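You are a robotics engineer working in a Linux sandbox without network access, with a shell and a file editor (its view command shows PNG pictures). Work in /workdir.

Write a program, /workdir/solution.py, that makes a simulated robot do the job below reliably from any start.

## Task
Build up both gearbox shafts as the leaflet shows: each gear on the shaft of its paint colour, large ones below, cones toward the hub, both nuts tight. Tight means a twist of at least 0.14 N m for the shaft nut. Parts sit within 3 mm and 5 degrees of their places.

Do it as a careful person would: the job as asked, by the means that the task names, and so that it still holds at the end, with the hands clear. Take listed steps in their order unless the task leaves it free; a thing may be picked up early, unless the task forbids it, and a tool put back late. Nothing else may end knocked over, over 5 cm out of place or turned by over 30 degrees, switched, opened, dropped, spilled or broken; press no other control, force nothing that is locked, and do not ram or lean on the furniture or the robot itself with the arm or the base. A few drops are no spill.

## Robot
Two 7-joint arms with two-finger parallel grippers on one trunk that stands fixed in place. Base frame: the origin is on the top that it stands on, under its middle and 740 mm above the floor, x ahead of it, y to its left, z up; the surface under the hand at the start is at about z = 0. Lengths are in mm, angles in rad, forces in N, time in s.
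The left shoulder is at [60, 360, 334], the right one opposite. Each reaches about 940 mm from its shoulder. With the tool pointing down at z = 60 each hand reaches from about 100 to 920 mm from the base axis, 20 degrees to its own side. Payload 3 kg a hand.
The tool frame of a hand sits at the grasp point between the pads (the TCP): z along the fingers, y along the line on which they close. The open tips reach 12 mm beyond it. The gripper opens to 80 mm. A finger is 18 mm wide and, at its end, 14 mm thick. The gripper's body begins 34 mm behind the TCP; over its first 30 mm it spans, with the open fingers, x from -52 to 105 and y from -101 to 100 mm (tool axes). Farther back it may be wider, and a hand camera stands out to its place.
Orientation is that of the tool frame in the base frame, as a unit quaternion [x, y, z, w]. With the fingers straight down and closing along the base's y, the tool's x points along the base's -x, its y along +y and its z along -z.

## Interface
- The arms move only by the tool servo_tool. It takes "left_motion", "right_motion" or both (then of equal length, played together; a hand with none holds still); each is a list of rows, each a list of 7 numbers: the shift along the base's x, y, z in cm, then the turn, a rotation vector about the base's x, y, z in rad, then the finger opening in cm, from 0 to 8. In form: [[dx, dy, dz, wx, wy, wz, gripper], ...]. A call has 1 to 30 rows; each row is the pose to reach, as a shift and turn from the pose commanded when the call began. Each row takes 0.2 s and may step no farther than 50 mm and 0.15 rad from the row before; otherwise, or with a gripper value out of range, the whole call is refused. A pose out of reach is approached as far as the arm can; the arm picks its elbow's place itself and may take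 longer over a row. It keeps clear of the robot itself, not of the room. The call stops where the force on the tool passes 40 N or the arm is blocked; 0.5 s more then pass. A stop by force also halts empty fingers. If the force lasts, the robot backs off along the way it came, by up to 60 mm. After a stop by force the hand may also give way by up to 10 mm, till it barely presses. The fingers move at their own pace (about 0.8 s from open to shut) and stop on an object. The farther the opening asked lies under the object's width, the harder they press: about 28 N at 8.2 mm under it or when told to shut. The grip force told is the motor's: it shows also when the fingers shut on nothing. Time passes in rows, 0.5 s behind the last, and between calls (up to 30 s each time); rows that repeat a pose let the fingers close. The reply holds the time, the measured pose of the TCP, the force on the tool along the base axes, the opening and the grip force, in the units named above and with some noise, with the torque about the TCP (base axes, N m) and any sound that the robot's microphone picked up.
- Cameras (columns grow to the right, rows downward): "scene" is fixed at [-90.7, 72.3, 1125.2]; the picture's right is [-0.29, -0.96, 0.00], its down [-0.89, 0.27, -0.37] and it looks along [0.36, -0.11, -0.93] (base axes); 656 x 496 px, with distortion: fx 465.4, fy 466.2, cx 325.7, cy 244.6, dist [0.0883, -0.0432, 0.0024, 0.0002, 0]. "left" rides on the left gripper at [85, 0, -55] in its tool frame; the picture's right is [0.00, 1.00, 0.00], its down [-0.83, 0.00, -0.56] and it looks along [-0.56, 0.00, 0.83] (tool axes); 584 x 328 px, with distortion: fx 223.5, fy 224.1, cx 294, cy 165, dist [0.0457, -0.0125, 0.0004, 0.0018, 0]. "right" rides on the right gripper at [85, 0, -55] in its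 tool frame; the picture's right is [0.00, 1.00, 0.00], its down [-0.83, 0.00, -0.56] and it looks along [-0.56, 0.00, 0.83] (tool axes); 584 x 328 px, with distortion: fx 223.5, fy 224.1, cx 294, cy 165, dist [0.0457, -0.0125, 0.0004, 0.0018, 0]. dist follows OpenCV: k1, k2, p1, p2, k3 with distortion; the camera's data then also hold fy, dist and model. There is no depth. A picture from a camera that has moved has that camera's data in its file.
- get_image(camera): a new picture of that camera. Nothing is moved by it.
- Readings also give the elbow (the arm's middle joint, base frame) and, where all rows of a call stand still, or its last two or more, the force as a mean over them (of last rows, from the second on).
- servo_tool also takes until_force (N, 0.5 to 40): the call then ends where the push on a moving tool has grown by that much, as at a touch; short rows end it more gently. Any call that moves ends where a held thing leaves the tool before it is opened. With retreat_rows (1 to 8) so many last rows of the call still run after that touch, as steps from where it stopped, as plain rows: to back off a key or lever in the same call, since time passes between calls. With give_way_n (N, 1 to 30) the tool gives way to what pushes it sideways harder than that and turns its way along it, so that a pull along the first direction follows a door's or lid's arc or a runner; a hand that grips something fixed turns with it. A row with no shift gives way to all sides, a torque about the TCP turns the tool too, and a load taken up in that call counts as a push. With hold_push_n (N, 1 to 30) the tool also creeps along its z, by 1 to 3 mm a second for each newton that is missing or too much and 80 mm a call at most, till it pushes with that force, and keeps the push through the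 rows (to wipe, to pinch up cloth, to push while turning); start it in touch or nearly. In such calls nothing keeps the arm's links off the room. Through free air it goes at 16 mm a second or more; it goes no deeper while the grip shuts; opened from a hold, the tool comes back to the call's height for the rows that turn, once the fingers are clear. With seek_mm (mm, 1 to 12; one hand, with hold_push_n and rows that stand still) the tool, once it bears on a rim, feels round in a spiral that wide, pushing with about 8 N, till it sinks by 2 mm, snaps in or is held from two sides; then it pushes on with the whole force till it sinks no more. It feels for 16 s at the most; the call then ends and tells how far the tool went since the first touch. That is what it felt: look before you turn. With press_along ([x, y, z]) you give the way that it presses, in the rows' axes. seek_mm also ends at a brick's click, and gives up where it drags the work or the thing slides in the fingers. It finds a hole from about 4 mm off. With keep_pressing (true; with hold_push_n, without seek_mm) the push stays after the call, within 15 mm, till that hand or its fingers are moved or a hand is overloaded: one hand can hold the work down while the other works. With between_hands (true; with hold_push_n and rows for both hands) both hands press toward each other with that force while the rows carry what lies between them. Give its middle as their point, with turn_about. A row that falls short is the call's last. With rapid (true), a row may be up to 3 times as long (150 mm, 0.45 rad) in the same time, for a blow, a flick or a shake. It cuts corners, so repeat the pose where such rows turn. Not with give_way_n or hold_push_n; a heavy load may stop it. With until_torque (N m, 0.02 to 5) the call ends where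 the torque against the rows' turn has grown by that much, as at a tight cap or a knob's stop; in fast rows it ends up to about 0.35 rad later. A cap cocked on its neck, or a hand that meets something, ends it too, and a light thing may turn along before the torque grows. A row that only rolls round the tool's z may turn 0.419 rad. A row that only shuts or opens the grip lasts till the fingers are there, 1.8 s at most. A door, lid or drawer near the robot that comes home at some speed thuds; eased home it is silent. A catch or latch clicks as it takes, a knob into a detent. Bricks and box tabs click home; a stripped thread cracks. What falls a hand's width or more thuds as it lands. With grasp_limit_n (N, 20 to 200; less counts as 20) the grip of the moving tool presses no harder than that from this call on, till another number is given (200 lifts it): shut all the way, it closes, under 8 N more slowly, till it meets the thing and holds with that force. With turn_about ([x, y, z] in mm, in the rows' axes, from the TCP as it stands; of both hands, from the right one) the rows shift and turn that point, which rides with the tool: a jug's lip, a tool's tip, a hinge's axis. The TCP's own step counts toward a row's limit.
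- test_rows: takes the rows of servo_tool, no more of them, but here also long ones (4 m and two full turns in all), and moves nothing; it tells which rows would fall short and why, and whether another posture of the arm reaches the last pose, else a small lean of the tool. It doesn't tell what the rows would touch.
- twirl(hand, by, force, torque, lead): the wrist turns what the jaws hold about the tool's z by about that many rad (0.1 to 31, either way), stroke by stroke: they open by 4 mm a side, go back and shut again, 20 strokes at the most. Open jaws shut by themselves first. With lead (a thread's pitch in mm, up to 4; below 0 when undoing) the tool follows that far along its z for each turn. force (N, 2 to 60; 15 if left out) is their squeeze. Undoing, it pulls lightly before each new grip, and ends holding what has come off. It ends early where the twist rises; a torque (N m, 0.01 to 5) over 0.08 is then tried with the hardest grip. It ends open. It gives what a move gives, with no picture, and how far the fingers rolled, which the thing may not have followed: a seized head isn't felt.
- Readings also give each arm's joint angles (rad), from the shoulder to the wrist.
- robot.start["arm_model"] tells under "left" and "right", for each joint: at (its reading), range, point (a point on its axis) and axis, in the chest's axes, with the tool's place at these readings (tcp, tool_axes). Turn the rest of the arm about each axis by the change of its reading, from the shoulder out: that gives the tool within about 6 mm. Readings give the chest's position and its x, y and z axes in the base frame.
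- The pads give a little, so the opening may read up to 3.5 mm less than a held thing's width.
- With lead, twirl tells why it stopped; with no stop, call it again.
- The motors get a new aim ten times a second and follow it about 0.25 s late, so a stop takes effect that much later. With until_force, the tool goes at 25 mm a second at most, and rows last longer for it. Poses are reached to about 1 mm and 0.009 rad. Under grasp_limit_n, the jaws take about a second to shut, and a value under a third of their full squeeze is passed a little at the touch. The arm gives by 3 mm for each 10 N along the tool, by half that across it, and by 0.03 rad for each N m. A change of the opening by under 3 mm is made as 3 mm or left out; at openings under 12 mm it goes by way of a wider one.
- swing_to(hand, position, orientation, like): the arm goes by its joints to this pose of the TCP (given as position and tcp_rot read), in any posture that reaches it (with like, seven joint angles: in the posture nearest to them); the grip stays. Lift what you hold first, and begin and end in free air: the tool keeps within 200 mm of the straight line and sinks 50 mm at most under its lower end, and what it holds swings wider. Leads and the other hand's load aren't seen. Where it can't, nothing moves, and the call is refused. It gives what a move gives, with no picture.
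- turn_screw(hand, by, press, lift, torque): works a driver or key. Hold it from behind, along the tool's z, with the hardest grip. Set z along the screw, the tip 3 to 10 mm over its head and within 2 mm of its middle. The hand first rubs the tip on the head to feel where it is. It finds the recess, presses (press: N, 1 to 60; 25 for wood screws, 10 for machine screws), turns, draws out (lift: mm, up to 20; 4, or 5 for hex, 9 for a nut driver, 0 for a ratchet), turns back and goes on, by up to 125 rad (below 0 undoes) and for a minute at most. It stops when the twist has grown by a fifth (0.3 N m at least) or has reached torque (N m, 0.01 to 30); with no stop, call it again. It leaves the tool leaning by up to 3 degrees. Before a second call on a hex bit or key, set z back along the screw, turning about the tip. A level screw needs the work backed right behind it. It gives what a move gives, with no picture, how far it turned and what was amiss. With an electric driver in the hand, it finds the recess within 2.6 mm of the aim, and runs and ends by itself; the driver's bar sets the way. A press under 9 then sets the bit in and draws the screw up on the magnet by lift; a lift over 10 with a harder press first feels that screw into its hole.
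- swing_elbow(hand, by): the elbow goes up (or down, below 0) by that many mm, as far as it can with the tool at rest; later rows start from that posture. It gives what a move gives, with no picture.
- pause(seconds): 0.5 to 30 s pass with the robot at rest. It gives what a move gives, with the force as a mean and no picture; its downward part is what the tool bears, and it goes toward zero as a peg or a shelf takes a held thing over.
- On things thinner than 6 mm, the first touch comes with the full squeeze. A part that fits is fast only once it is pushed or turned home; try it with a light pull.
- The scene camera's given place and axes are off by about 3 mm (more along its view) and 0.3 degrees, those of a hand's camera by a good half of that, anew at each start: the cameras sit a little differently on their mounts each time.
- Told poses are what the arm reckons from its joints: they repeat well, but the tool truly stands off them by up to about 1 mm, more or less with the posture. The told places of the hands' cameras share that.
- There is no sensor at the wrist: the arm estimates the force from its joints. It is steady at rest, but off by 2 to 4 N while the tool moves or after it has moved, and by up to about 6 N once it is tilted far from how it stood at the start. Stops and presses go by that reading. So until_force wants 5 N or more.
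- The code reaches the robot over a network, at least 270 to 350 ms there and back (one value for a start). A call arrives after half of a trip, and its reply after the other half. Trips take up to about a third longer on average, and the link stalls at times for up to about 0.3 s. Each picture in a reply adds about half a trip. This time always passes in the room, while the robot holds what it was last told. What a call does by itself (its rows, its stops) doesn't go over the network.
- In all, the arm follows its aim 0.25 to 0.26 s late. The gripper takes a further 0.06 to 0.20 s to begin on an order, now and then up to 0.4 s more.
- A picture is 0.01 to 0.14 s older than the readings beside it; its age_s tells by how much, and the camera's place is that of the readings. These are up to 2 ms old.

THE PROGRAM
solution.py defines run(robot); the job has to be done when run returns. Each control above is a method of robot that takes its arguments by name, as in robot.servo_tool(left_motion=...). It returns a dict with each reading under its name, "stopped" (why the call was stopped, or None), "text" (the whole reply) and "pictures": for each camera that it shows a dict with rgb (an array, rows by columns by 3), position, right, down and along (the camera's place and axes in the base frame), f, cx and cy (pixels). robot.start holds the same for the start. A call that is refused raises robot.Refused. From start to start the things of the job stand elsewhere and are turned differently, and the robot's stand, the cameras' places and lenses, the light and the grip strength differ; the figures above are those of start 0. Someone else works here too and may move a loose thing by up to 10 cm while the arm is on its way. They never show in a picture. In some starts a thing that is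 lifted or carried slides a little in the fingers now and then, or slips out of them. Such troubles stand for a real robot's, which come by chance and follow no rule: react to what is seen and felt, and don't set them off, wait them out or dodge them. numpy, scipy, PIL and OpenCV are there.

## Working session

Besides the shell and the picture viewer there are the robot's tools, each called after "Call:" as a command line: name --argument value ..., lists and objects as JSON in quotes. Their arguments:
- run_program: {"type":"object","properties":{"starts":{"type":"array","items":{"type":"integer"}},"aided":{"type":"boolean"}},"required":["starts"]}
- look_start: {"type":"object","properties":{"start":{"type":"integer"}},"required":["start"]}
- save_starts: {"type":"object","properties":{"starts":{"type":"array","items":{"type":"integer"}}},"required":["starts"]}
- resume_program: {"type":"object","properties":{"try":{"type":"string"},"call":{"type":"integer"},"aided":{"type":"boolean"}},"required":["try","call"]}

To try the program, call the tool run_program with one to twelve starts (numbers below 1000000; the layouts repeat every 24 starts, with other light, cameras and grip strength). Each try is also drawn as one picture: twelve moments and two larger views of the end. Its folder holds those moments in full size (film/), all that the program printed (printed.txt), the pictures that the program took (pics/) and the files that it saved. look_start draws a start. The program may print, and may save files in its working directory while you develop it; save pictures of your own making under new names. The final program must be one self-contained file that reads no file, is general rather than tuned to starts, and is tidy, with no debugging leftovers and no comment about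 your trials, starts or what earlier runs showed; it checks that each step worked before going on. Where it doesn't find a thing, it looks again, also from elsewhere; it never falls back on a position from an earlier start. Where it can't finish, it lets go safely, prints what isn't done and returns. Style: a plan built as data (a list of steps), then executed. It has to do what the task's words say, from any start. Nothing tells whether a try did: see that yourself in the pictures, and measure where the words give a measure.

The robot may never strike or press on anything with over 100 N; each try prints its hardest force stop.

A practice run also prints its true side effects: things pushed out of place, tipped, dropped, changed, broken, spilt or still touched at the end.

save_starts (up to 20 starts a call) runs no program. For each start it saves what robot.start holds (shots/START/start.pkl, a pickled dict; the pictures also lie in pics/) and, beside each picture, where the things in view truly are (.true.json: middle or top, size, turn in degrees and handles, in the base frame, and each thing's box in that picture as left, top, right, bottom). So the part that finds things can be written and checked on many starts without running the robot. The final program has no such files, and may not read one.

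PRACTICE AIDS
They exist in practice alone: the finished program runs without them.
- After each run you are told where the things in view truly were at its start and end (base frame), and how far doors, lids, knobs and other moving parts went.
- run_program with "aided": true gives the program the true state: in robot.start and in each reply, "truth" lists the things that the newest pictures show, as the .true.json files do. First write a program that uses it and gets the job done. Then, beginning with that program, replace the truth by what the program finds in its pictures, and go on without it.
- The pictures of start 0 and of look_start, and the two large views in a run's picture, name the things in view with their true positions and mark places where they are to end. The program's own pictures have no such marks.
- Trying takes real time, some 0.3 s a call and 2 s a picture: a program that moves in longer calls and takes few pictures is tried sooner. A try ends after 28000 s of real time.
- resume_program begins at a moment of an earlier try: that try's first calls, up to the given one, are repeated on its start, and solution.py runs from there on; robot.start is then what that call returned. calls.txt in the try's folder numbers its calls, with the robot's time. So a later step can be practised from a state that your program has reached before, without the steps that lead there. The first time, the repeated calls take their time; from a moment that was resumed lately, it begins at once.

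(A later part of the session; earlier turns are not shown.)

View /workdir/dev/a.png

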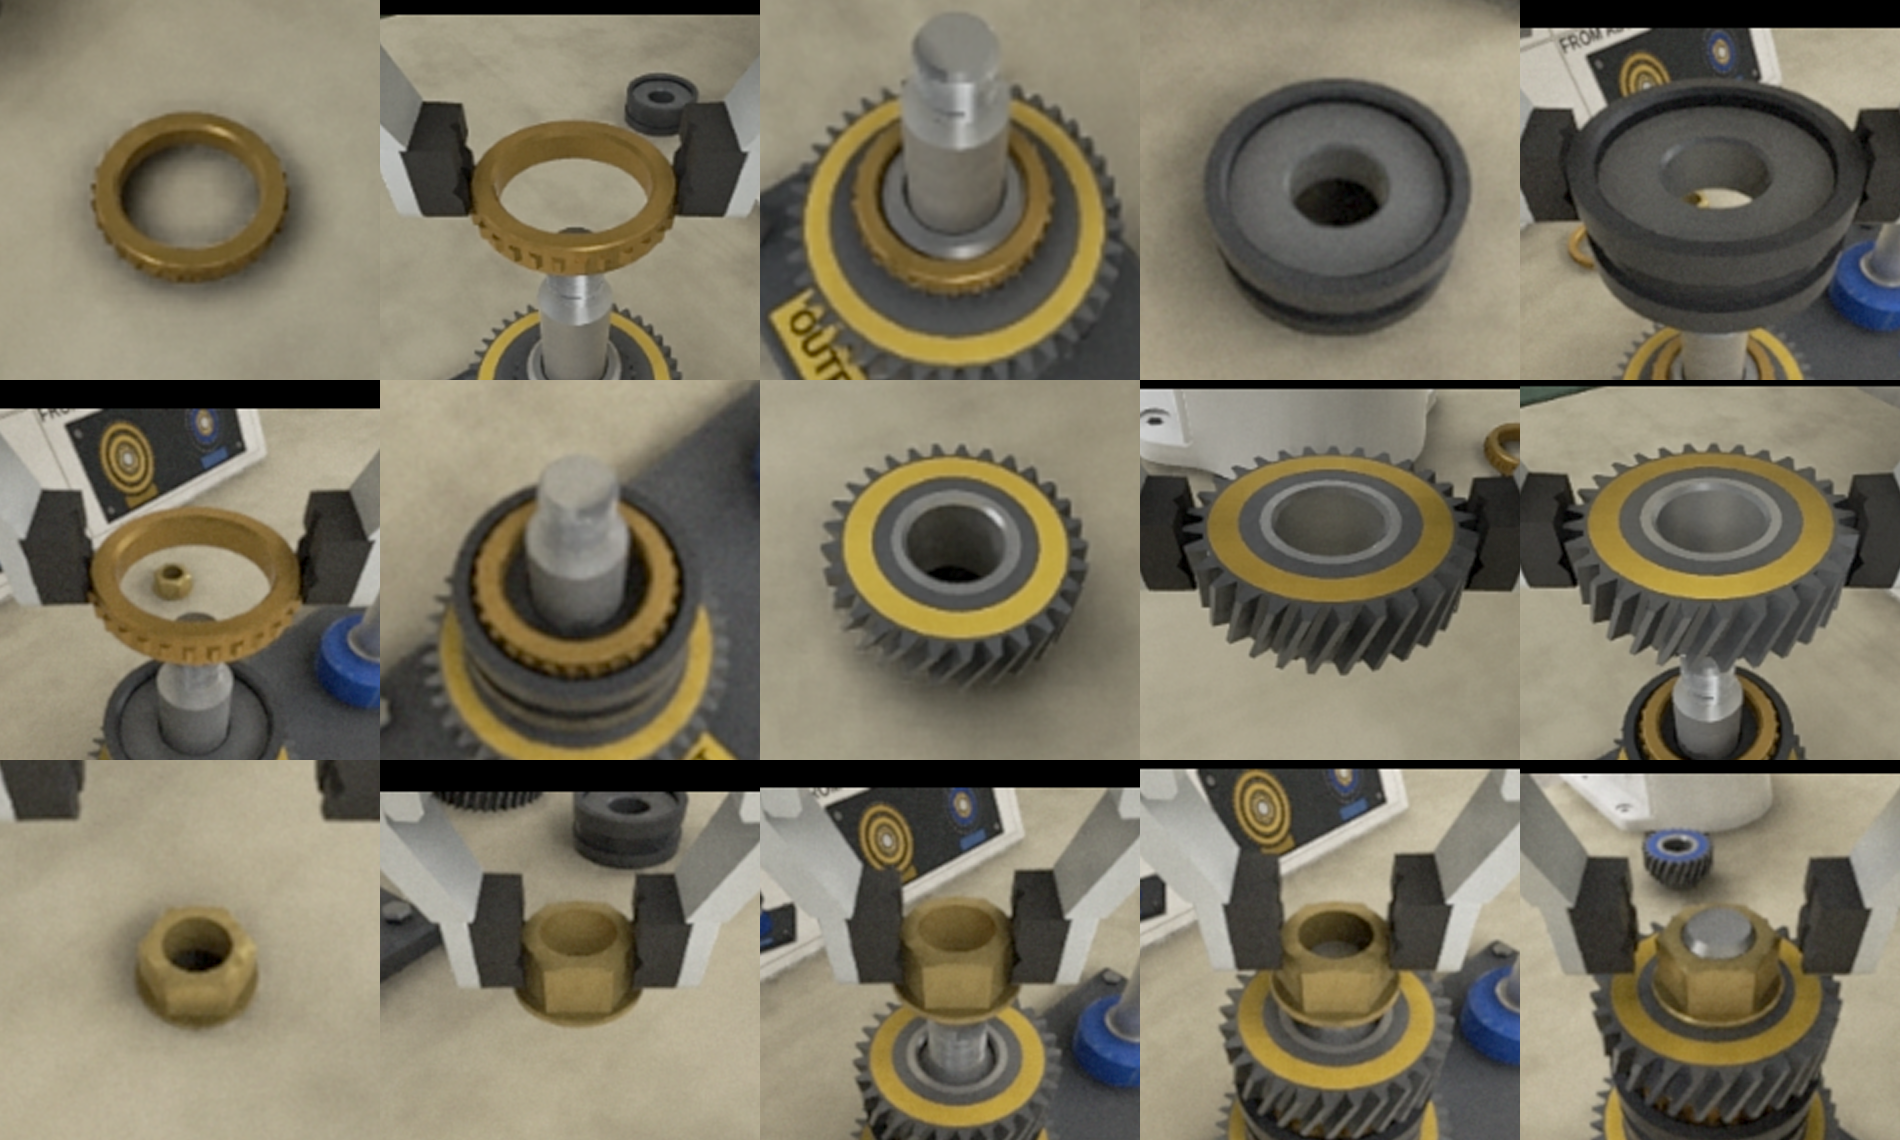

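```bash
cd /workdir; ls; ls src dev; wc -l src/*.py dev/*.py; cat src/10_head.py; cat dev/consts_tmp.py
```

```text
dev
pics
runs
shots
solution.py
src
start0
dev:
a.png
all.png
b.png
base.py
cam.py
consts_tmp.py
e1.py
e10.py
e11.py
e12.py
e13.py
e14.py
e2.py
e3.py
e4.py
e5.py
e6.py
e7.py
e7b.py
e8.py
e9.py
g1.py
g2.py
geo.py
kin.py
layouts.json
leaf.py
leaf0.png
leaf1.png
leaf2.png
leaf3.png
leaf4.png
leaf5.png
leaf6.png
leaf7.png
leaf8.png
leaf9.png
lib1.py
m0.png
m1.png
mont.py
ortho.py
t1.py
t2.py
t3.py
t4.py
t5.py
t6.py
tab.py
v.py
v2.py

src:
10_head.py
30_arm.py
40_motion.py
50_view.py
   42 src/10_head.py
  163 src/30_arm.py
  178 src/40_motion.py
  134 src/50_view.py
   31 dev/base.py
   25 dev/cam.py
   24 dev/consts_tmp.py
   25 dev/e1.py
   16 dev/e10.py
   11 dev/e11.py
   11 dev/e12.py
   11 dev/e13.py
   14 dev/e14.py
   27 dev/e2.py
   25 dev/e3.py
   10 dev/e4.py
   25 dev/e5.py
   51 dev/e6.py
   15 dev/e7.py
   15 dev/e7b.py
   16 dev/e8.py
    6 dev/e9.py
    5 dev/g1.py
   18 dev/g2.py
   47 dev/geo.py
   43 dev/kin.py
   10 dev/leaf.py
   62 dev/lib1.py
   13 dev/mont.py
   13 dev/ortho.py
   18 dev/t1.py
   33 dev/t2.py
   45 dev/t3.py
   17 dev/t4.py
   20 dev/t5.py
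   29 dev/t6.py
   27 dev/tab.py
    8 dev/v.py
    9 dev/v2.py
 1292 total
"""Builds up both gearbox shafts as the leaflet shows.

The hand cameras survey the bench and measure the shafts. Each part is then looked at
from close by, picked up, measured in the fingers, threaded on its shaft and checked on
its seat. Last, the nuts are run down and tightened. Lengths are in mm, angles in rad.
"""
from dataclasses import dataclass, field

import cv2
import numpy as np
from scipy.ndimage import gaussian_filter, map_coordinates
from scipy.optimize import least_squares
from scipy.sparse.csgraph import dijkstra
from scipy.spatial.transform import Rotation

HANDS = ("left", "right")
UP = np.array([0.0, 0.0, 1.0])


class Trouble(Exception):
    """A step did not go as it should."""


def unit(v):
    v = np.asarray(v, float)
    return v / np.linalg.norm(v, axis=-1, keepdims=True)


def turn(rotvec):
    return Rotation.from_rotvec(rotvec).as_matrix()


def tool_axes(yaw, tilt=0.0):
    """Fingers down, turned by yaw and tilted about the line of closing (camera up if > 0)."""
    return turn([0, 0, yaw]) @ turn([0, tilt, 0]) @ np.diag([-1.0, 1.0, -1.0])


def beads(start, end, radius):
    """A row of spheres (x, y, z, radius) that fills a capsule."""
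    count = int(np.ceil(np.linalg.norm(np.subtract(end, start)) / radius)) + 1
    return np.column_stack([np.linspace(start, end, count), np.full(count, radius)])

LEAFLET_HEIGHT=265.; LEAFLET_WIDTH=420.; LEAFLET_LEAN=np.radians(63); SHAFT_TOP=138.; PLATE_HALF=np.array([136.,56.]); PLATE_TOP=14.
import pickle,time
from types import SimpleNamespace as NS
np.set_printoptions(precision=2,suppress=True,linewidth=150)
def room0(robot):
    d=robot.start['truth']; d=d['things'] if isinstance(d,dict) else d
    lf=[t for t in d if t['name']=='leaflet'][0]; yw=np.radians(lf['yaw']+90)
    room=Room(leaflet=np.array([lf['centre'][0]-96.5*np.cos(yw),lf['centre'][1]-96.5*np.sin(yw),yw]))
    room.loose=[NS(name=t['name'],place=np.array(t['centre'],float)*[1,1,0],kind=NS(radius=t['size'][0]/2,height=t['size'][2])) for t in d if t['name']!='leaflet']
    room.shafts={'yellow':NS(place=np.array([356.5,77.5,0]),bulk=(30,32)),'blue':NS(place=np.array([357.5,-62.5,0]),bulk=(30,32))}
    return room
def pic(m,c,name):
    r=m.robot.get_image(camera=c); p=dict(r['pictures'][c]); p['truth']=r.get('truth'); p['reading']={k:v for k,v in m.reading.items() if k not in('pictures','truth')}
    pickle.dump(p,open(name+'.pkl','wb')); return p
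def verbose(m):
    ts=m.try_swing; rt=m.route; cl=m.call
    def try_swing(h,q):
        ok=ts(h,q); print('   swing',h,q,m.arms[h].pose(q)[0][0].round(),ok,(m.posture(h)-q) if ok else ''); return ok
    def route(h,nodes,barred):
        t=time.time(); c=rt(h,nodes,barred); print('   route',len(nodes),None if c is None else len(c),round(time.time()-t,2),m.margin(h,nodes[:2])); return c
    def call(control,**k):
        try: return cl(control,**k)
        except Trouble as e: print('   !!',e); raise
    m.try_swing=try_swing; m.route=route; m.call=call
```

```bash
cd /workdir; cat src/30_arm.py; cat src/40_motion.py
```

```text
# ---------------------------------------------------------------- arms and room

# Capsules (link, start, end, radius) from the arm's foot, with all joints at zero.
LINK_SHAPES = [
    (0, (-85, 0, 55), (0, 0, 55), 80), (0, (0, 0, 110), (0, 0, 140), 70),
    (1, (0, 0, 190), (0, -70, 334), 58), (2, (0, 70, 334), (0, 0, 480), 58),
    (3, (0, 0, 530), (82, 52, 650), 58), (4, (82, -52, 650), (0, 0, 760), 58),
    (5, (0, 0, 790), (0, 10, 830), 56), (5, (0, 50, 860), (0, 90, 960), 34),
    (5, (0, 76, 1034), (0, 76, 1034), 54), (6, (0, 0, 1034), (0, 0, 1034), 52),
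    (6, (-88, 0, 1000), (-88, 0, 1110), 46)]
# Capsules in the tool frame: palm, body, wrist handle, camera with its stalk.
HAND_SHAPES = [
    ((0, -82, -54), (0, 82, -54), 21), ((0, -72, -88), (0, 72, -88), 32),
    ((0, -65, -122), (0, 65, -122), 26), ((40, 0, -85), (85, 0, -57), 20)]
# The camera mast between the arms, in the base frame.
MAST = np.vstack([
    beads((0, 0, 10), (0, 0, 40), 48), beads((0, 0, 70), (0, 0, 90), 32),
    beads((-110, 0, 112), (48, 0, 112), 26), beads((-10, 0, 130), (-165, 0, 720), 28),
    beads((-165, 0, 720), (-165, 0, 900), 28), beads((-150, 0, 1000), (-150, 0, 1000), 130)])
REACH_LIMIT_X = 745.0


class Arm:
    """Kinematics and rough shape of one arm; every method takes a batch of postures."""

    def __init__(self, start, hand):
        model = start["arm_model"][hand]
        chest, axes = np.array(start["chest position"]), np.array(start["chest axes"])
        self.at = np.array(model["at"])
        self.low, self.high = np.array(model["range"]).T
        self.points = chest + np.array(model["point"]) @ axes
        self.axes = unit(np.array(model["axis"]) @ axes)
        self.tcp = chest + np.array(model["tcp"]) @ axes
        self.tool = Rotation.from_matrix((np.array(model["tool_axes"]) @ axes).T).as_matrix()
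        self.foot = self.points[0] * [1, 1, 0]
        self.side = np.sign(self.foot[1])

        turns, shifts = self.links(np.zeros(7))
        centres, radii, owners = [], [], []
        for link, *capsule in LINK_SHAPES:
            row = beads(*capsule)
            centres.append((row[:, :3] + self.foot - shifts[0, link]) @ turns[0, link])
            radii.append(row[:, 3])
            owners += [link] * len(row)
        for capsule in HAND_SHAPES:
            row = beads(*capsule)
            centres.append(self.tcp + row[:, :3] @ self.tool.T)
            radii.append(row[:, 3])
            owners += [7] * len(row)
        self.centres, self.radii, self.owners = np.vstack(centres), np.hstack(radii), np.array(owners)

    def links(self, q):
        """How each link has turned and shifted since the start."""
        q = np.atleast_2d(q)
        turns, shifts = [np.tile(np.eye(3), (len(q), 1, 1))], [np.zeros((len(q), 3))]
        for j in range(7):
            step = turn(np.outer(q[:, j] - self.at[j], self.axes[j]))
            offset = self.points[j] - step @ self.points[j]
            shifts.append(shifts[-1] + np.einsum("nab,nb->na", turns[-1], offset))
            turns.append(turns[-1] @ step)
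        return np.stack(turns, 1), np.stack(shifts, 1)

    def pose(self, q):
        turns, shifts = self.links(q)
        return turns[:, 7] @ self.tcp + shifts[:, 7], turns[:, 7] @ self.tool

    def spheres(self, q):
        turns, shifts = self.links(q)
        return np.einsum("nkab,kb->nka", turns[:, self.owners], self.centres) + shifts[:, self.owners]

    def slack(self, q):
        """The distance to the nearest joint limit."""
        return np.minimum(q - self.low, self.high - q).min(-1)

    def linearise(self, q, position, axes):
        """How far the tool is from the poses, and how the joints move it (300 mm count as 1 rad)."""
        turns, shifts = self.links(q)
        tcp = turns[:, 7] @ self.tcp + shifts[:, 7]
        twist = Rotation.from_matrix(axes @ (turns[:, 7] @ self.tool).transpose(0, 2, 1))
        lines = np.einsum("njab,jb->nja", turns[:, :7], self.axes)
        pivots = np.einsum("njab,jb->nja", turns[:, :7], self.points) + shifts[:, :7]
        return (np.hstack([(position - tcp) / 300, twist.as_rotvec()]),
                np.concatenate([np.cross(lines, tcp[:, None] - pivots) / 300, lines], 2))

    def solve(self, position, axes, q, steps=40):
        """Postures near q that put the tool at the poses, and which of them get there."""
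        q = np.array(np.atleast_2d(q), float)
        for left in range(steps, 0, -1):
            error, jac = self.linearise(q, position, axes)
            inverse = jac @ np.linalg.inv(jac.transpose(0, 2, 1) @ jac + 1e-4 * np.eye(6))
            ease = np.maximum(self.low + 0.35 - q, 0) - np.maximum(q - self.high + 0.35, 0)
            ease *= 0.5 * (left > 4)
            step = ease + np.einsum("nja,na->nj", inverse, error - np.einsum("nja,nj->na", jac, ease))
            step /= np.maximum(1, np.abs(step).max(1, keepdims=True) / 0.4)
            q = np.clip(q + step, self.low + 0.02, self.high - 0.02)
        return q, np.linalg.norm(self.linearise(q, position, axes)[0], axis=1) < 2e-3

    def shifted(self, start, shift):
        """Postures with the tool shifted; it may lean a little where that spares the joints."""
        q, (position, axes) = start, self.pose(start)
        weight = np.array([100, 100, 100, 3, 3, 10])
        for _ in range(5):
            error, jac = self.linearise(q, position + shift, axes)
            pull = np.einsum("nja,na->nj", jac * weight, error * weight) + start - q
            normal = (jac * weight) @ (jac * weight).transpose(0, 2, 1) + np.eye(7)
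            q = q + np.linalg.solve(normal, pull[..., None])[..., 0]
        return q

    def bearing(self, position):
        return np.arctan2(position[1] - self.foot[1], position[0] - self.foot[0])

    def seed(self, position, yaw, wrist=0.0):
        """A first guess with the elbow up and the forearm rolled by wrist."""
        bearing = self.bearing(position)
        middle = (self.low[6] + self.high[6]) / 2
        roll = (self.side * (yaw - bearing) - wrist - middle + np.pi) % (2 * np.pi) - np.pi + middle
        if wrist:
            return np.array([-self.side * bearing, 0.4, 0.0, 2.6, wrist, 0.2 - 0.1 * abs(wrist), roll])
        return np.array([-self.side * bearing, 0.2, 0.0, 2.1, 0.0, 0.85, roll])


@dataclass
class Room:
    """What the arms have to keep clear of."""
    leaflet: np.ndarray = None
    shafts: dict = field(default_factory=dict)
    loose: list = field(default_factory=list)

    def leaflet_gap(self, points):
        if self.leaflet is None:
            return np.maximum(470 - points[..., 0], points[..., 2] - LEAFLET_HEIGHT)
        x, y, z = np.moveaxis((points - [*self.leaflet[:2], 0]) @ turn([0, 0, self.leaflet[2]]), -1, 0)
        front = z * np.cos(LEAFLET_LEAN) - x * np.sin(LEAFLET_LEAN)
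        across = np.maximum(front, z - LEAFLET_HEIGHT)
        aside = np.abs(y) - LEAFLET_WIDTH / 2
        return np.hypot(np.maximum(across, 0), np.maximum(aside, 0)) + np.minimum(np.maximum(across, aside), 0)

    def gap(self, points, skip=None):
        """The distance from points to the nearest thing on the bench, but for skip."""
        gap = np.minimum(self.leaflet_gap(points), REACH_LIMIT_X - points[..., 0])
        drums = [(part.place, part.kind.radius, part.kind.height) for part in self.loose if part is not skip]
        for shaft in self.shafts.values():
            if shaft is not skip:
                drums += [(shaft.place, 14, SHAFT_TOP), (shaft.place, *shaft.bulk)]
        for place, radius, top in drums:
            out = np.linalg.norm(points[..., :2] - place[:2], axis=-1) - radius
            over = points[..., 2] - top
            gap = np.minimum(gap, np.hypot(np.maximum(out, 0), np.maximum(over, 0)))
        if len(self.shafts) == 2:
            a, b = (shaft.place[:2] for shaft in self.shafts.values())
            along = unit(b - a)
            local = (points[..., :2] - (a + b) / 2) @ np.array([along, [-along[1], along[0]]]).T
            beyond = np.concatenate([np.abs(local) - PLATE_HALF, points[..., 2:] - PLATE_TOP], -1)
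            gap = np.minimum(gap, np.linalg.norm(np.maximum(beyond, 0), axis=-1))
        return gap


def sphere_gap(centres, radii, others, other_radii):
    """The least gap between two sets of spheres, for each posture."""
    between = np.linalg.norm(centres[:, :, None] - others[:, None], axis=-1)
    return (between - radii[:, None] - other_radii).min((1, 2))


# ---------------------------------------------------------------- moving

PARKED = np.array([-1.2, -0.2, 0.0, 2.2, 0.0, 1.14, 0.0])
FULLY_OPEN = 80.0


def other(hand):
    return "right" if hand == "left" else "left"


class Mover:
    """Moves the hands, and keeps the latest readings."""

    def __init__(self, robot, room):
        self.robot, self.room, self.reading = robot, room, robot.start
        self.arms = {hand: Arm(robot.start, hand) for hand in HANDS}
        self.aim = {hand: self.pose(hand) for hand in HANDS}
        self.asked = {hand: FULLY_OPEN for hand in HANDS}
        self.load = {hand: None for hand in HANDS}
        self.random = np.random.default_rng(0)

    def pose(self, hand):
        return (np.array(self.reading[f"{hand}_position"], float),
                Rotation.from_quat(self.reading[f"{hand}_tcp_rot"]).as_matrix())

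    def posture(self, hand):
        return np.array(self.reading[f"{hand}_joint angles"], float)

    def width(self, hand):
        return self.reading[f"{hand}_grip_width"]

    def call(self, control, **arguments):
        try:
            self.reading = getattr(self.robot, control)(**arguments)
        except self.robot.Refused as refusal:
            raise Trouble(f"{control} was refused: {refusal}") from None
        return self.reading

    def margin(self, hand, q, opening=None, skip=None):
        """How much room to spare (mm, below 0 for too little) the arm has in each posture."""
        arm, idle = self.arms[hand], self.arms[other(hand)]
        centres, radii = arm.spheres(q), arm.radii
        half = (self.width(hand) if opening is None else opening) / 2 + 7
        tips = np.vstack([beads((0, side * half, 2), (0, side * half, -24), 10) for side in (-1, 1)])
        if self.load[hand] is not None:
            tips = np.vstack([tips, self.load[hand]])
        position, axes = arm.pose(q)
        tip_centres = position[:, None] + np.einsum("nab,kb->nka", axes, tips[:, :3])
        near, far, end = arm.owners <= 2, arm.owners >= 3, arm.owners >= 5
        moving = np.concatenate([centres[:, far], tip_centres], 1)
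        moving_radii = np.hstack([radii[far], tips[:, 3]])
        return np.min([
            sphere_gap(centres[:, end], radii[end], centres[:, near], radii[near]) - 25,
            sphere_gap(moving, moving_radii, idle.spheres(self.posture(other(hand))), idle.radii) - 25,
            sphere_gap(moving, moving_radii, MAST[None, :, :3], MAST[:, 3]) - 12,
            (self.room.gap(centres[:, far], skip) - radii[far]).min(1) - 10,
            (centres[:, far, 2] - radii[far]).min(1) - 5,
            2 * (self.room.gap(tip_centres, skip) - tips[:, 3]).min(1) - 6,
            300 * (arm.slack(q) - 0.03)], 0)

    def stopovers(self, hand, ends, count):
        """Clear postures that a swing may pass through: over its ends, and scattered between them."""
        arm = self.arms[hand]
        places, axes, seeds = [], [], []
        for q in ends:
            (position,), (now,) = arm.pose(q)
            outward = unit((position - arm.foot) * [1, 1, 0])
            for rise in (40, 100, 180):
                for out in (-80, 0, 70, 150):
                    places.append(position + rise * UP + out * outward)
                    axes.append(now)
                    seeds.append(q)
        q, found = arm.solve(np.array(places), np.array(axes), np.array(seeds), 20)
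        share = np.clip(self.random.uniform(-0.3, 1.3, (count, 3)), 0, 1)[:, [0, 1, 1, 1, 2, 2, 2]]
        scattered = (ends[0] + share * (ends[1] - ends[0])
                     + self.random.uniform(0, 1, (count, 1)) * [0, -0.6, 0, -0.4, 0, 0, 0]
                     + self.random.normal(size=(count, 7)) * [0.25, 0.2, 0.2, 0.2, 0.2, 0.25, 0.3])
        q = np.vstack([q[found], scattered])
        return q[(self.margin(hand, q) > 15) & (arm.pose(q)[1][:, 2, 2] < -0.6)]

    def swing_is_clear(self, hand, start, end):
        share = np.linspace(0, 1, max(8, int(np.abs(end - start).max() / 0.04)))
        q = start + share[:, None] * (end - start)
        path, axes = self.arms[hand].pose(q)
        line = path[0] + share[:, None] * (path[-1] - path[0])
        if np.linalg.norm(path - line, axis=1).max() > 180 or path[:, 2].min() < line[:, 2].min() - 20:
            return False
        if self.load[hand] is not None and axes[:, 2, 2].max() > -0.6:
            return False
        margin = self.margin(hand, q)
        travelled = np.linalg.norm(path - path[0], axis=1), np.linalg.norm(path - path[-1], axis=1)
        wanted = np.minimum(margin[0] - 3 + 0.1 * travelled[0], margin[-1] - 3 + 0.1 * travelled[1])
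        return bool((margin >= np.minimum(wanted, 15)).all())

    def route(self, hand, nodes, barred):
        """The shortest chain of clear swings from the first node to the second, or None."""
        cost = np.linalg.norm((nodes[:, None] - nodes) * [1.5, 1.5, 1, 1, 0.7, 0.7, 0.4], axis=-1)
        cost = 0.8 + cost + 0.15 * cost ** 2
        cleared = set()
        for _ in range(250):
            toward = dijkstra(cost, indices=1, return_predecessors=True)[1]
            chain = [0]
            while chain[-1] > 1 or chain == [0]:
                chain.append(toward[chain[-1]])
            if chain[-1] < 0:
                break
            for a, b in zip(chain, chain[1:]):
                refused = any(np.allclose(nodes[[a, b]], pair, atol=0.05) for pair in barred)
                if (a, b) not in cleared and (refused or not self.swing_is_clear(hand, nodes[a], nodes[b])):
                    cost[a, b] = cost[b, a] = 0
                    break
                cleared.add((a, b))
            else:
                return nodes[chain]
        return None

    def swing(self, hand, goal):
        """Goes by the joints to a posture, round whatever is in the way."""
        barred = []
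        for count in (0, 100, 200, 200, 400, 400):
            nodes = np.array([self.posture(hand), goal])
            if np.abs(nodes[0] - goal).max() < 0.02:
                return
            if count:
                nodes = np.vstack([nodes, self.stopovers(hand, nodes, count)])
            chain = self.route(hand, nodes, barred)
            if chain is None:
                continue
            for q in chain[1:]:
                if not self.try_swing(hand, q):
                    barred.append(np.array([self.posture(hand), q]))
                    break
            else:
                return
        raise Trouble(f"the {hand} arm finds no clear way")

    def try_swing(self, hand, q):
        (position,), (axes,) = self.arms[hand].pose(q)
        try:
            self.call("swing_to", hand=hand, position=position.tolist(), like=q.tolist(),
                      orientation=Rotation.from_matrix(axes).as_quat().tolist())
        except Trouble:
            return False
        self.aim[hand] = position, axes
        if self.reading["stopped"]:
            self.aim[hand] = self.pose(hand)
            raise Trouble(f"the {hand} arm was stopped: {self.reading['stopped']}")
        return True

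    def rows(self, hand, position, axes, pace):
        start, start_axes = self.aim[hand]
        shift, twist = position - start, Rotation.from_matrix(axes @ start_axes.T).as_rotvec()
        count = int(np.clip(np.ceil(max(np.linalg.norm(shift) / pace, np.linalg.norm(twist) / 0.12)), 1, 26))
        return [[*(shift * i / count / 10).tolist(), *(twist * i / count).tolist(), self.asked[hand] / 10]
                for i in range(1, count + 1)]

    def glide(self, hand, position=None, axes=None, opening=None, pace=25, rest=0, **options):
        """Moves the tool in a straight line; tells whether it got there."""
        position = self.aim[hand][0] if position is None else np.asarray(position, float)
        axes = self.aim[hand][1] if axes is None else axes
        if opening is not None:
            self.asked[hand] = float(np.clip(opening, 0, FULLY_OPEN))
        rows = self.rows(hand, position, axes, pace)
        self.call("servo_tool", **{f"{hand}_motion": rows + rows[-1:] * rest}, **options)
        arrived = not self.reading["stopped"] and np.linalg.norm(self.pose(hand)[0] - position) < 4
        self.aim[hand] = self.pose(hand) if self.reading["stopped"] else (position, axes)
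        return arrived

    def posture_for(self, hand, position, axes, seed):
        q, found = self.arms[hand].solve(np.asarray(position, float), axes, seed)
        if not found[0]:
            raise Trouble(f"the {hand} hand cannot reach {np.round(position)}")
        return q[0]

    def park(self, hand):
        self.swing(hand, PARKED)
```

```bash
cd /workdir; cat src/50_view.py; cat dev/lib1.py; cat dev/e4.py; cat dev/e10.py; cat dev/e14.py
```

```text
# ---------------------------------------------------------------- pictures

class View:
    """A picture with its camera. A mount is a correction (shift, turn) in the camera's axes."""

    def __init__(self, picture, mount=None, tool=None):
        self.picture = picture
        self.rgb = picture["rgb"].astype(np.float32)
        self.set_mount(np.zeros(6) if mount is None else mount)
        self.free = np.ones(self.rgb.shape[:2], np.uint8)
        if tool is not None:
            self.mask_fingers(*tool)

    def set_mount(self, mount):
        told = np.array([self.picture[axis] for axis in ("right", "down", "along")], float).T
        told = Rotation.from_matrix(told).as_matrix()
        self.centre = np.array(self.picture["position"], float) + told @ mount[:3]
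        self.axes = told @ turn(mount[3:])

    def mask_fingers(self, position, axes, opening):
        for side in (-1, 1):
            corners = np.array([(x, side * (opening / 2 + y), z) for x in (-12, 12)
                                for y, z in ((-2.5, 14), (17, 14), (-2.5, -14), (5, -45), (36, -45))])
            outline = cv2.convexHull(self.project(position + corners @ axes.T).astype(np.int32))
            cv2.fillConvexPoly(self.free, outline, 0)

    def project(self, points):
        lens = self.picture
        local = (points - self.centre) @ self.axes
        flat = np.clip(local[..., :2] / np.maximum(local[..., 2:], 1e-3), -1.5, 1.5)
        x, y = flat[..., 0], flat[..., 1]
        k1, k2, p1, p2, k3 = lens.get("dist", np.zeros(5))
        r2 = x * x + y * y
        gain = 1 + r2 * (k1 + r2 * (k2 + r2 * k3))
        u = x * gain + 2 * p1 * x * y + p2 * (r2 + 2 * x * x)
        v = y * gain + 2 * p2 * x * y + p1 * (r2 + 2 * y * y)
        return np.stack([u * lens["f"] + lens["cx"], v * lens.get("fy", lens["f"]) + lens["cy"]], -1)

    @staticmethod
    def sample(image, pixels):
        if not len(pixels):
            return np.zeros(pixels.shape[:-1] + image.shape[2:], np.float32)
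        flat = pixels.reshape(len(pixels), -1, 2).astype(np.float32)
        values = cv2.remap(image, flat, None, cv2.INTER_LINEAR, borderMode=cv2.BORDER_CONSTANT)
        return values.reshape(pixels.shape[:-1] + image.shape[2:])

    def shows(self, pixels):
        return self.sample(self.free.astype(np.float32), pixels) > 0.99


def outline(shape, place, axes, eye):
    """Points on the edges of a round shape that can be seen from eye, and steps outward from them.

    Both are in the shape's own frame, whose z is its axis.
    """
    eye = (eye - place) @ axes
    points, along = [], []
    for radius, height in shape.rims:
        angle = np.linspace(0, 2 * np.pi, 48, endpoint=False)
        points.append(np.column_stack([radius * np.cos(angle), radius * np.sin(angle), np.full(48, height)]))
        along.append(np.column_stack([-np.sin(angle), np.cos(angle), np.zeros(48)]))
    for radius, low, high in shape.walls:
        graze = np.arccos(min(1, radius / np.hypot(*eye[:2])))
        for angle in np.arctan2(eye[1], eye[0]) + np.array([-graze, graze]):
            count = int((high - low) / 2.5) + 2
            foot = radius * np.array([np.cos(angle), np.sin(angle), 0])
            points.append(np.linspace(foot + low * UP, foot + high * UP, count))
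            along.append(np.tile(UP, (count, 1)))
    points, along = np.vstack(points), np.vstack(along)
    sight = points[:, None] + unit(eye - points)[:, None] * np.geomspace(0.5, 130, 60)[:, None]
    out, up = np.hypot(sight[..., 0], sight[..., 1]), sight[..., 2]
    hidden = np.zeros(len(points), bool)
    for inner, outer, low, high in shape.solids:
        hidden |= ((out > inner + 0.3) & (out < outer - 0.3) & (up > low + 0.3) & (up < high - 0.3)).any(1)
    return points[~hidden], along[~hidden]


def find_edges(view, shape, place, axes, search):
    """Where the picture has the edges of a shape, within search pixels of where they should be."""
    points, along = outline(shape, place, axes, view.centre)
    pixels = view.project(place + points @ axes.T)
    tangent = unit(view.project(place + (points + 0.1 * along) @ axes.T) - pixels)
    normal = tangent[:, ::-1] * [1, -1]
    offsets = np.arange(-search - 2, search + 2.01, 0.25)
    strip = (pixels[:, None, None] + offsets[:, None, None] * normal[:, None, None]
             + np.array([-1.0, 0.0, 1.0])[:, None] * tangent[:, None, None])
    colours = view.sample(np.sqrt(view.rgb), strip).mean(2)
    slope = np.linalg.norm(gaussian_filter(colours, (0, 2.5, 0), order=(0, 1, 0), mode="nearest"), axis=-1) * 4
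    peak = (slope[:, 1:-1] > slope[:, :-2]) & (slope[:, 1:-1] >= slope[:, 2:]) & (np.abs(offsets[1:-1]) <= search)
    rating = peak * slope[:, 1:-1] * np.exp(-0.5 * (offsets[1:-1] / search) ** 2)
    best, row = rating.argmax(1) + 1, np.arange(len(points))
    before, top, after = slope[row, best - 1], slope[row, best], slope[row, best + 1]
    offset = offsets[best] + 0.125 * (before - after) / np.minimum(before - 2 * top + after, -1e-6)
    seen = view.shows(strip[:, :, 1]).all(1)
    found = seen & (rating.max(1) > 0.25)
    return Edges(points[found], (pixels + offset[:, None] * normal)[found], normal[found],
                 np.minimum(top[found] / 1.5, 1.0), int(seen.sum()))


@dataclass
class Edges:
    points: np.ndarray
    pixels: np.ndarray
    normals: np.ndarray
    weights: np.ndarray
    expected: int

    def misses(self, view, place, axes):
        return ((view.project(place + self.points @ axes.T) - self.pixels) * self.normals).sum(1)


def fit_edges(sightings, guess, spread, searches=(4, 2.5, 1.5)):
    """Fits unknowns to the edges in pictures; returns them and the share of edges that match.

    sightings(unknowns) lists (view, shape, place, axes); spread tells how far off guess may be.
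    """
    guess = unknowns = np.array(guess, float)
    for search in searches:
        edges = [find_edges(*sighting, search) for sighting in sightings(unknowns)]
        weights = np.hstack([found.weights for found in edges])

        def misses(values):
            return np.hstack([found.misses(view, place, axes)
                              for found, (view, _, place, axes) in zip(edges, sightings(values))])

        def residuals(values):
            miss = misses(values)
            softened = np.sign(miss) * np.sqrt(np.log1p((3 * miss / search) ** 2))
            return np.hstack([weights * softened, (values - guess) / spread])

        unknowns = least_squares(residuals, unknowns, x_scale=spread, max_nfev=12).x
    return unknowns, (np.abs(misses(unknowns)) < 0.8).sum() / max(sum(e.expected for e in edges), 30)


GR={'ball bearing':(17,50,38),'large yellow marked gear':(26.7,47,52),'large blue marked gear':(26.7,47,52),'brass synchro ring':(13.5,47,70),'synchro hub':(20,60,77),
    'small yellow marked gear':(26,60,95),'small blue marked gear':(26,54,95),'shaft nut':(15.5,25,122)}
def cands(m,part,hands,tilts=(0,),yaws=np.radians(np.arange(0,360,15))):
    gz,gw,_=GR[part.name]; pos=part.place+gz*UP; out=[]
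    for h in hands:
        a=m.arms[h]; near=np.linalg.norm(pos[:2]-a.foot[:2])<340
        info=np.array([(t,y,w) for t in np.radians(tilts) for y in yaws for w in ((0,-1.6,1.6,-2.5,2.5) if near else (0,))])
        Rs=np.array([tool_axes(y,t) for t,y,w in info]); Q=np.array([a.seed(pos,y,w) for t,y,w in info])
        q,ok=a.solve(pos,Rs,Q); q,Rs,info=q[ok],Rs[ok],info[ok]
        if not len(q): continue
        q2=a.shifted(q,-50*Rs[:,:,2])
        g=np.minimum(m.margin(h,q,gw+16,part),m.margin(h,q2,gw+16,part)); sl=np.minimum(a.slack(q),a.slack(q2))
        lean=np.arccos(np.clip((a.pose(q2)[1][:,:,2]*Rs[:,:,2]).sum(1),-1,1))
        sc=np.minimum(g,30)+40*np.minimum(sl,0.3)-3*abs(q[:,4])-30*abs(info[:,0])-5*abs(q[:,2])-1*abs(q[:,6]+0.785)
        out+=[(sc[i].round(),h,np.degrees(info[i,:2]).round(),q[i],g[i].round(),sl[i].round(2),q2[i]) for i in range(len(q))]
    return sorted(out,key=lambda c:-c[0])
def st(m,h,tag): 
    r=m.reading; print(f"{tag:10s} t={r['t']:.1f}",m.pose(h)[0],np.array(r[h+'_ft_force']),r[h+'_grip_width'],r[h+'_finger_force'],r['stopped'],r.get('sound'))
def near(room,name,xy): return min([p for p in room.loose if p.name==name],key=lambda p:np.linalg.norm(p.place[:2]-xy))
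def fetch(m,part,h,yaws=None):
    gz,gw,seat=GR[part.name]; m.park(other(h))
    _,h,ty,q0,g,sl,q=(cands(m,part,[h]) if yaws is None else cands(m,part,[h],yaws=yaws))[0]; tilt,yaw=np.radians(ty); print(part.name,h,ty,g,sl,q0,q)
    m.swing(h,q); R=tool_axes(yaw,tilt); pos=part.place+gz*UP
    hov=m.aim[h]; m.glide(h,opening=gw+16,rest=1); print(m.posture(h))
    pic(m,h,f'hover_{len(m.room.loose)}')
    m.glide(h,pos,R,pace=20,rest=1); st(m,h,'down')
    m.glide(h,opening=0); st(m,h,'shut')
    m.room.loose=[x for x in m.room.loose if x is not part]
    print(m.posture(h)); m.glide(h,*hov,rest=2); st(m,h,'lift'); pic(m,h,f'held_{len(m.room.loose)}')
    m.load[h]=np.array([[0,0,gz-part.kind.height/2,part.kind.radius]])

def tr(m,h,S,name='x'):
    p=pic(m,h,name)
    for t in p['truth']:
        if np.linalg.norm(np.array(t['centre'][:2])-S[:2])<30 and t['centre'][2]>100: print('   ',t['name'],t['centre'],t['tilt'],t['foot_top_z'])
def put(m,part,h,S,zs):
    gz,gw,seat=GR[part.name]; a=m.arms[h]; yaw=a.bearing(S); top=S+(138+12+gz)*UP
    m.swing(h,m.posture_for(h,top+25*UP,tool_axes(yaw),a.seed(top,yaw)))
    m.glide(h,top,tool_axes(yaw),rest=2); st(m,h,'over'); tr(m,h,S,f'over_{len(m.room.loose)}')
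    for z in zs:
        m.glide(h,S+(z+gz)*UP,pace=5,rest=2); st(m,h,f'b{z}')
        if m.reading[h+'_ft_force'][2]>28 or m.reading['stopped']: break
    tr(m,h,S,f'low_{len(m.room.loose)}')
    m.glide(h,opening=gw+16,rest=2); st(m,h,'open'); m.load[h]=None
    m.glide(h,S+195*UP,rest=1); tr(m,h,S,f'after_{len(m.room.loose)}')
def setup(robot):
    import json
    robot.start['truth']=json.load(open('/workdir/dev/layouts.json'))['0']
    m=Mover(robot,room0(robot)); R=m.room
    Y=R.shafts['yellow'].place=np.array([360.1,80.4,0]); B=R.shafts['blue'].place=np.array([360.2,-60.2,0])
    return m,R,Y,B
def postures(a,pos,yaws,tilts):
    Q=[];Rs=[];info=[]
    for tilt in tilts:
        for yaw in yaws:
            for q5 in (0,1.3,-1.3,2.5,-2.5):
                q=a.seed(pos,yaw)
                if q5:
                    q[[1,3,4,5]]=0.4,2.6,q5,0.2-0.1*abs(q5); q[6]=(q[6]-q5+0.785+np.pi)%(2*np.pi)-np.pi-0.785
                Q.append(q);Rs.append(tool_axes(yaw,tilt));info.append((tilt,yaw))
    return np.array(Q),np.array(Rs),np.array(info)
def run(robot):
    m=Mover(robot,Room())
    order=sorted(HANDS,key=lambda h:-abs(m.pose(h)[0][1]))
    def view(h,az):
        a=m.arms[h]; yaw=a.side*np.radians(az); pos=a.foot+370*np.array([np.cos(yaw),np.sin(yaw),0])+350*UP
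        m.swing(h,m.posture_for(h,pos,tool_axes(yaw,np.radians(25)),a.seed(pos,yaw)))
        pic(m,h,f'survey_{h}_{az}')
    for h in order: view(h,35)
    for h in order:
        view(h,-10); view(h,-55); m.park(h)
def run(robot):
    m,R,Y,B=setup(robot); h='right'
    m.glide('right',Y+200*UP); m.park('right')
    h='left'; a=m.arms[h]; sh=R.shafts['yellow']; E=np.array([-9,0,12.])
    Q,Rs,info=postures(a,Y,np.radians(np.arange(0,360,15)),[np.radians(60)])
    low=Y+52*UP-Rs@E
    q,ok=a.solve(low,Rs,Q); q2,ok2=a.solve(low+110*UP,Rs,q); ok&=ok2
    g=np.minimum(m.margin(h,q,30,sh),m.margin(h,q2,30,sh)); g[~ok]=-99
    for i in np.argsort(-g)[:8]: print(np.degrees(info[i]),q[i],g[i].round())
    i=np.argmax(g); Rt=Rs[i]; m.swing(h,q2[i]); m.glide(h,low[i]+110*UP,Rt,opening=30,rest=1); tr(m,h,Y,'t0'); pic(m,'scene','s0')
    for z in (100,90,80,70,60,52,46,42):
        m.glide(h,Y+z*UP-Rt@E,pace=5,rest=2); st(m,h,f'z{z}'); print('  edge',m.pose(h)[0]+m.pose(h)[1]@E); 
        if z in(90,60,46): tr(m,h,Y,f'p{z}')
        if m.reading[h+'_ft_force'][2]>28 or m.reading['stopped']: break
    pic(m,'scene','s1')
    m.glide(h,low[i]+110*UP,Rt); tr(m,h,Y,'t1')
def nut(m,h,name):
    p=pic(m,h,name)
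    return [t['yaw'] for t in p['truth'] if 'nut' in t['name'] and t['centre'][2]>100]
def run(robot):
    m,R,Y,B=setup(robot); h='left'; m.asked[h]=37
    def tq(tag,p=False):
        r=m.reading; print(tag,r[h+'_wrist_torque'],r[h+'_grip_width'],m.posture(h)[6],(r['stopped'] or '')[:50],r.get('sound') or '',nut(m,h,'x') if p else '')
    p,R0=m.pose(h); p=Y+[0,-0.3,139]
    R0=turn([0,0,2*np.pi/3])@R0
    m.glide(h,p,R0,rest=3); tq('open',True)
    m.glide(h,opening=0,rest=3); tq('shut',True)
    for k in range(1,12):
        m.glide(h,p,turn([0,0,-0.04*k])@R0,rest=2); tq(f'turn {0.04*k:.2f}',True)
    m.glide(h,opening=37,rest=3); tq('open',True)
```

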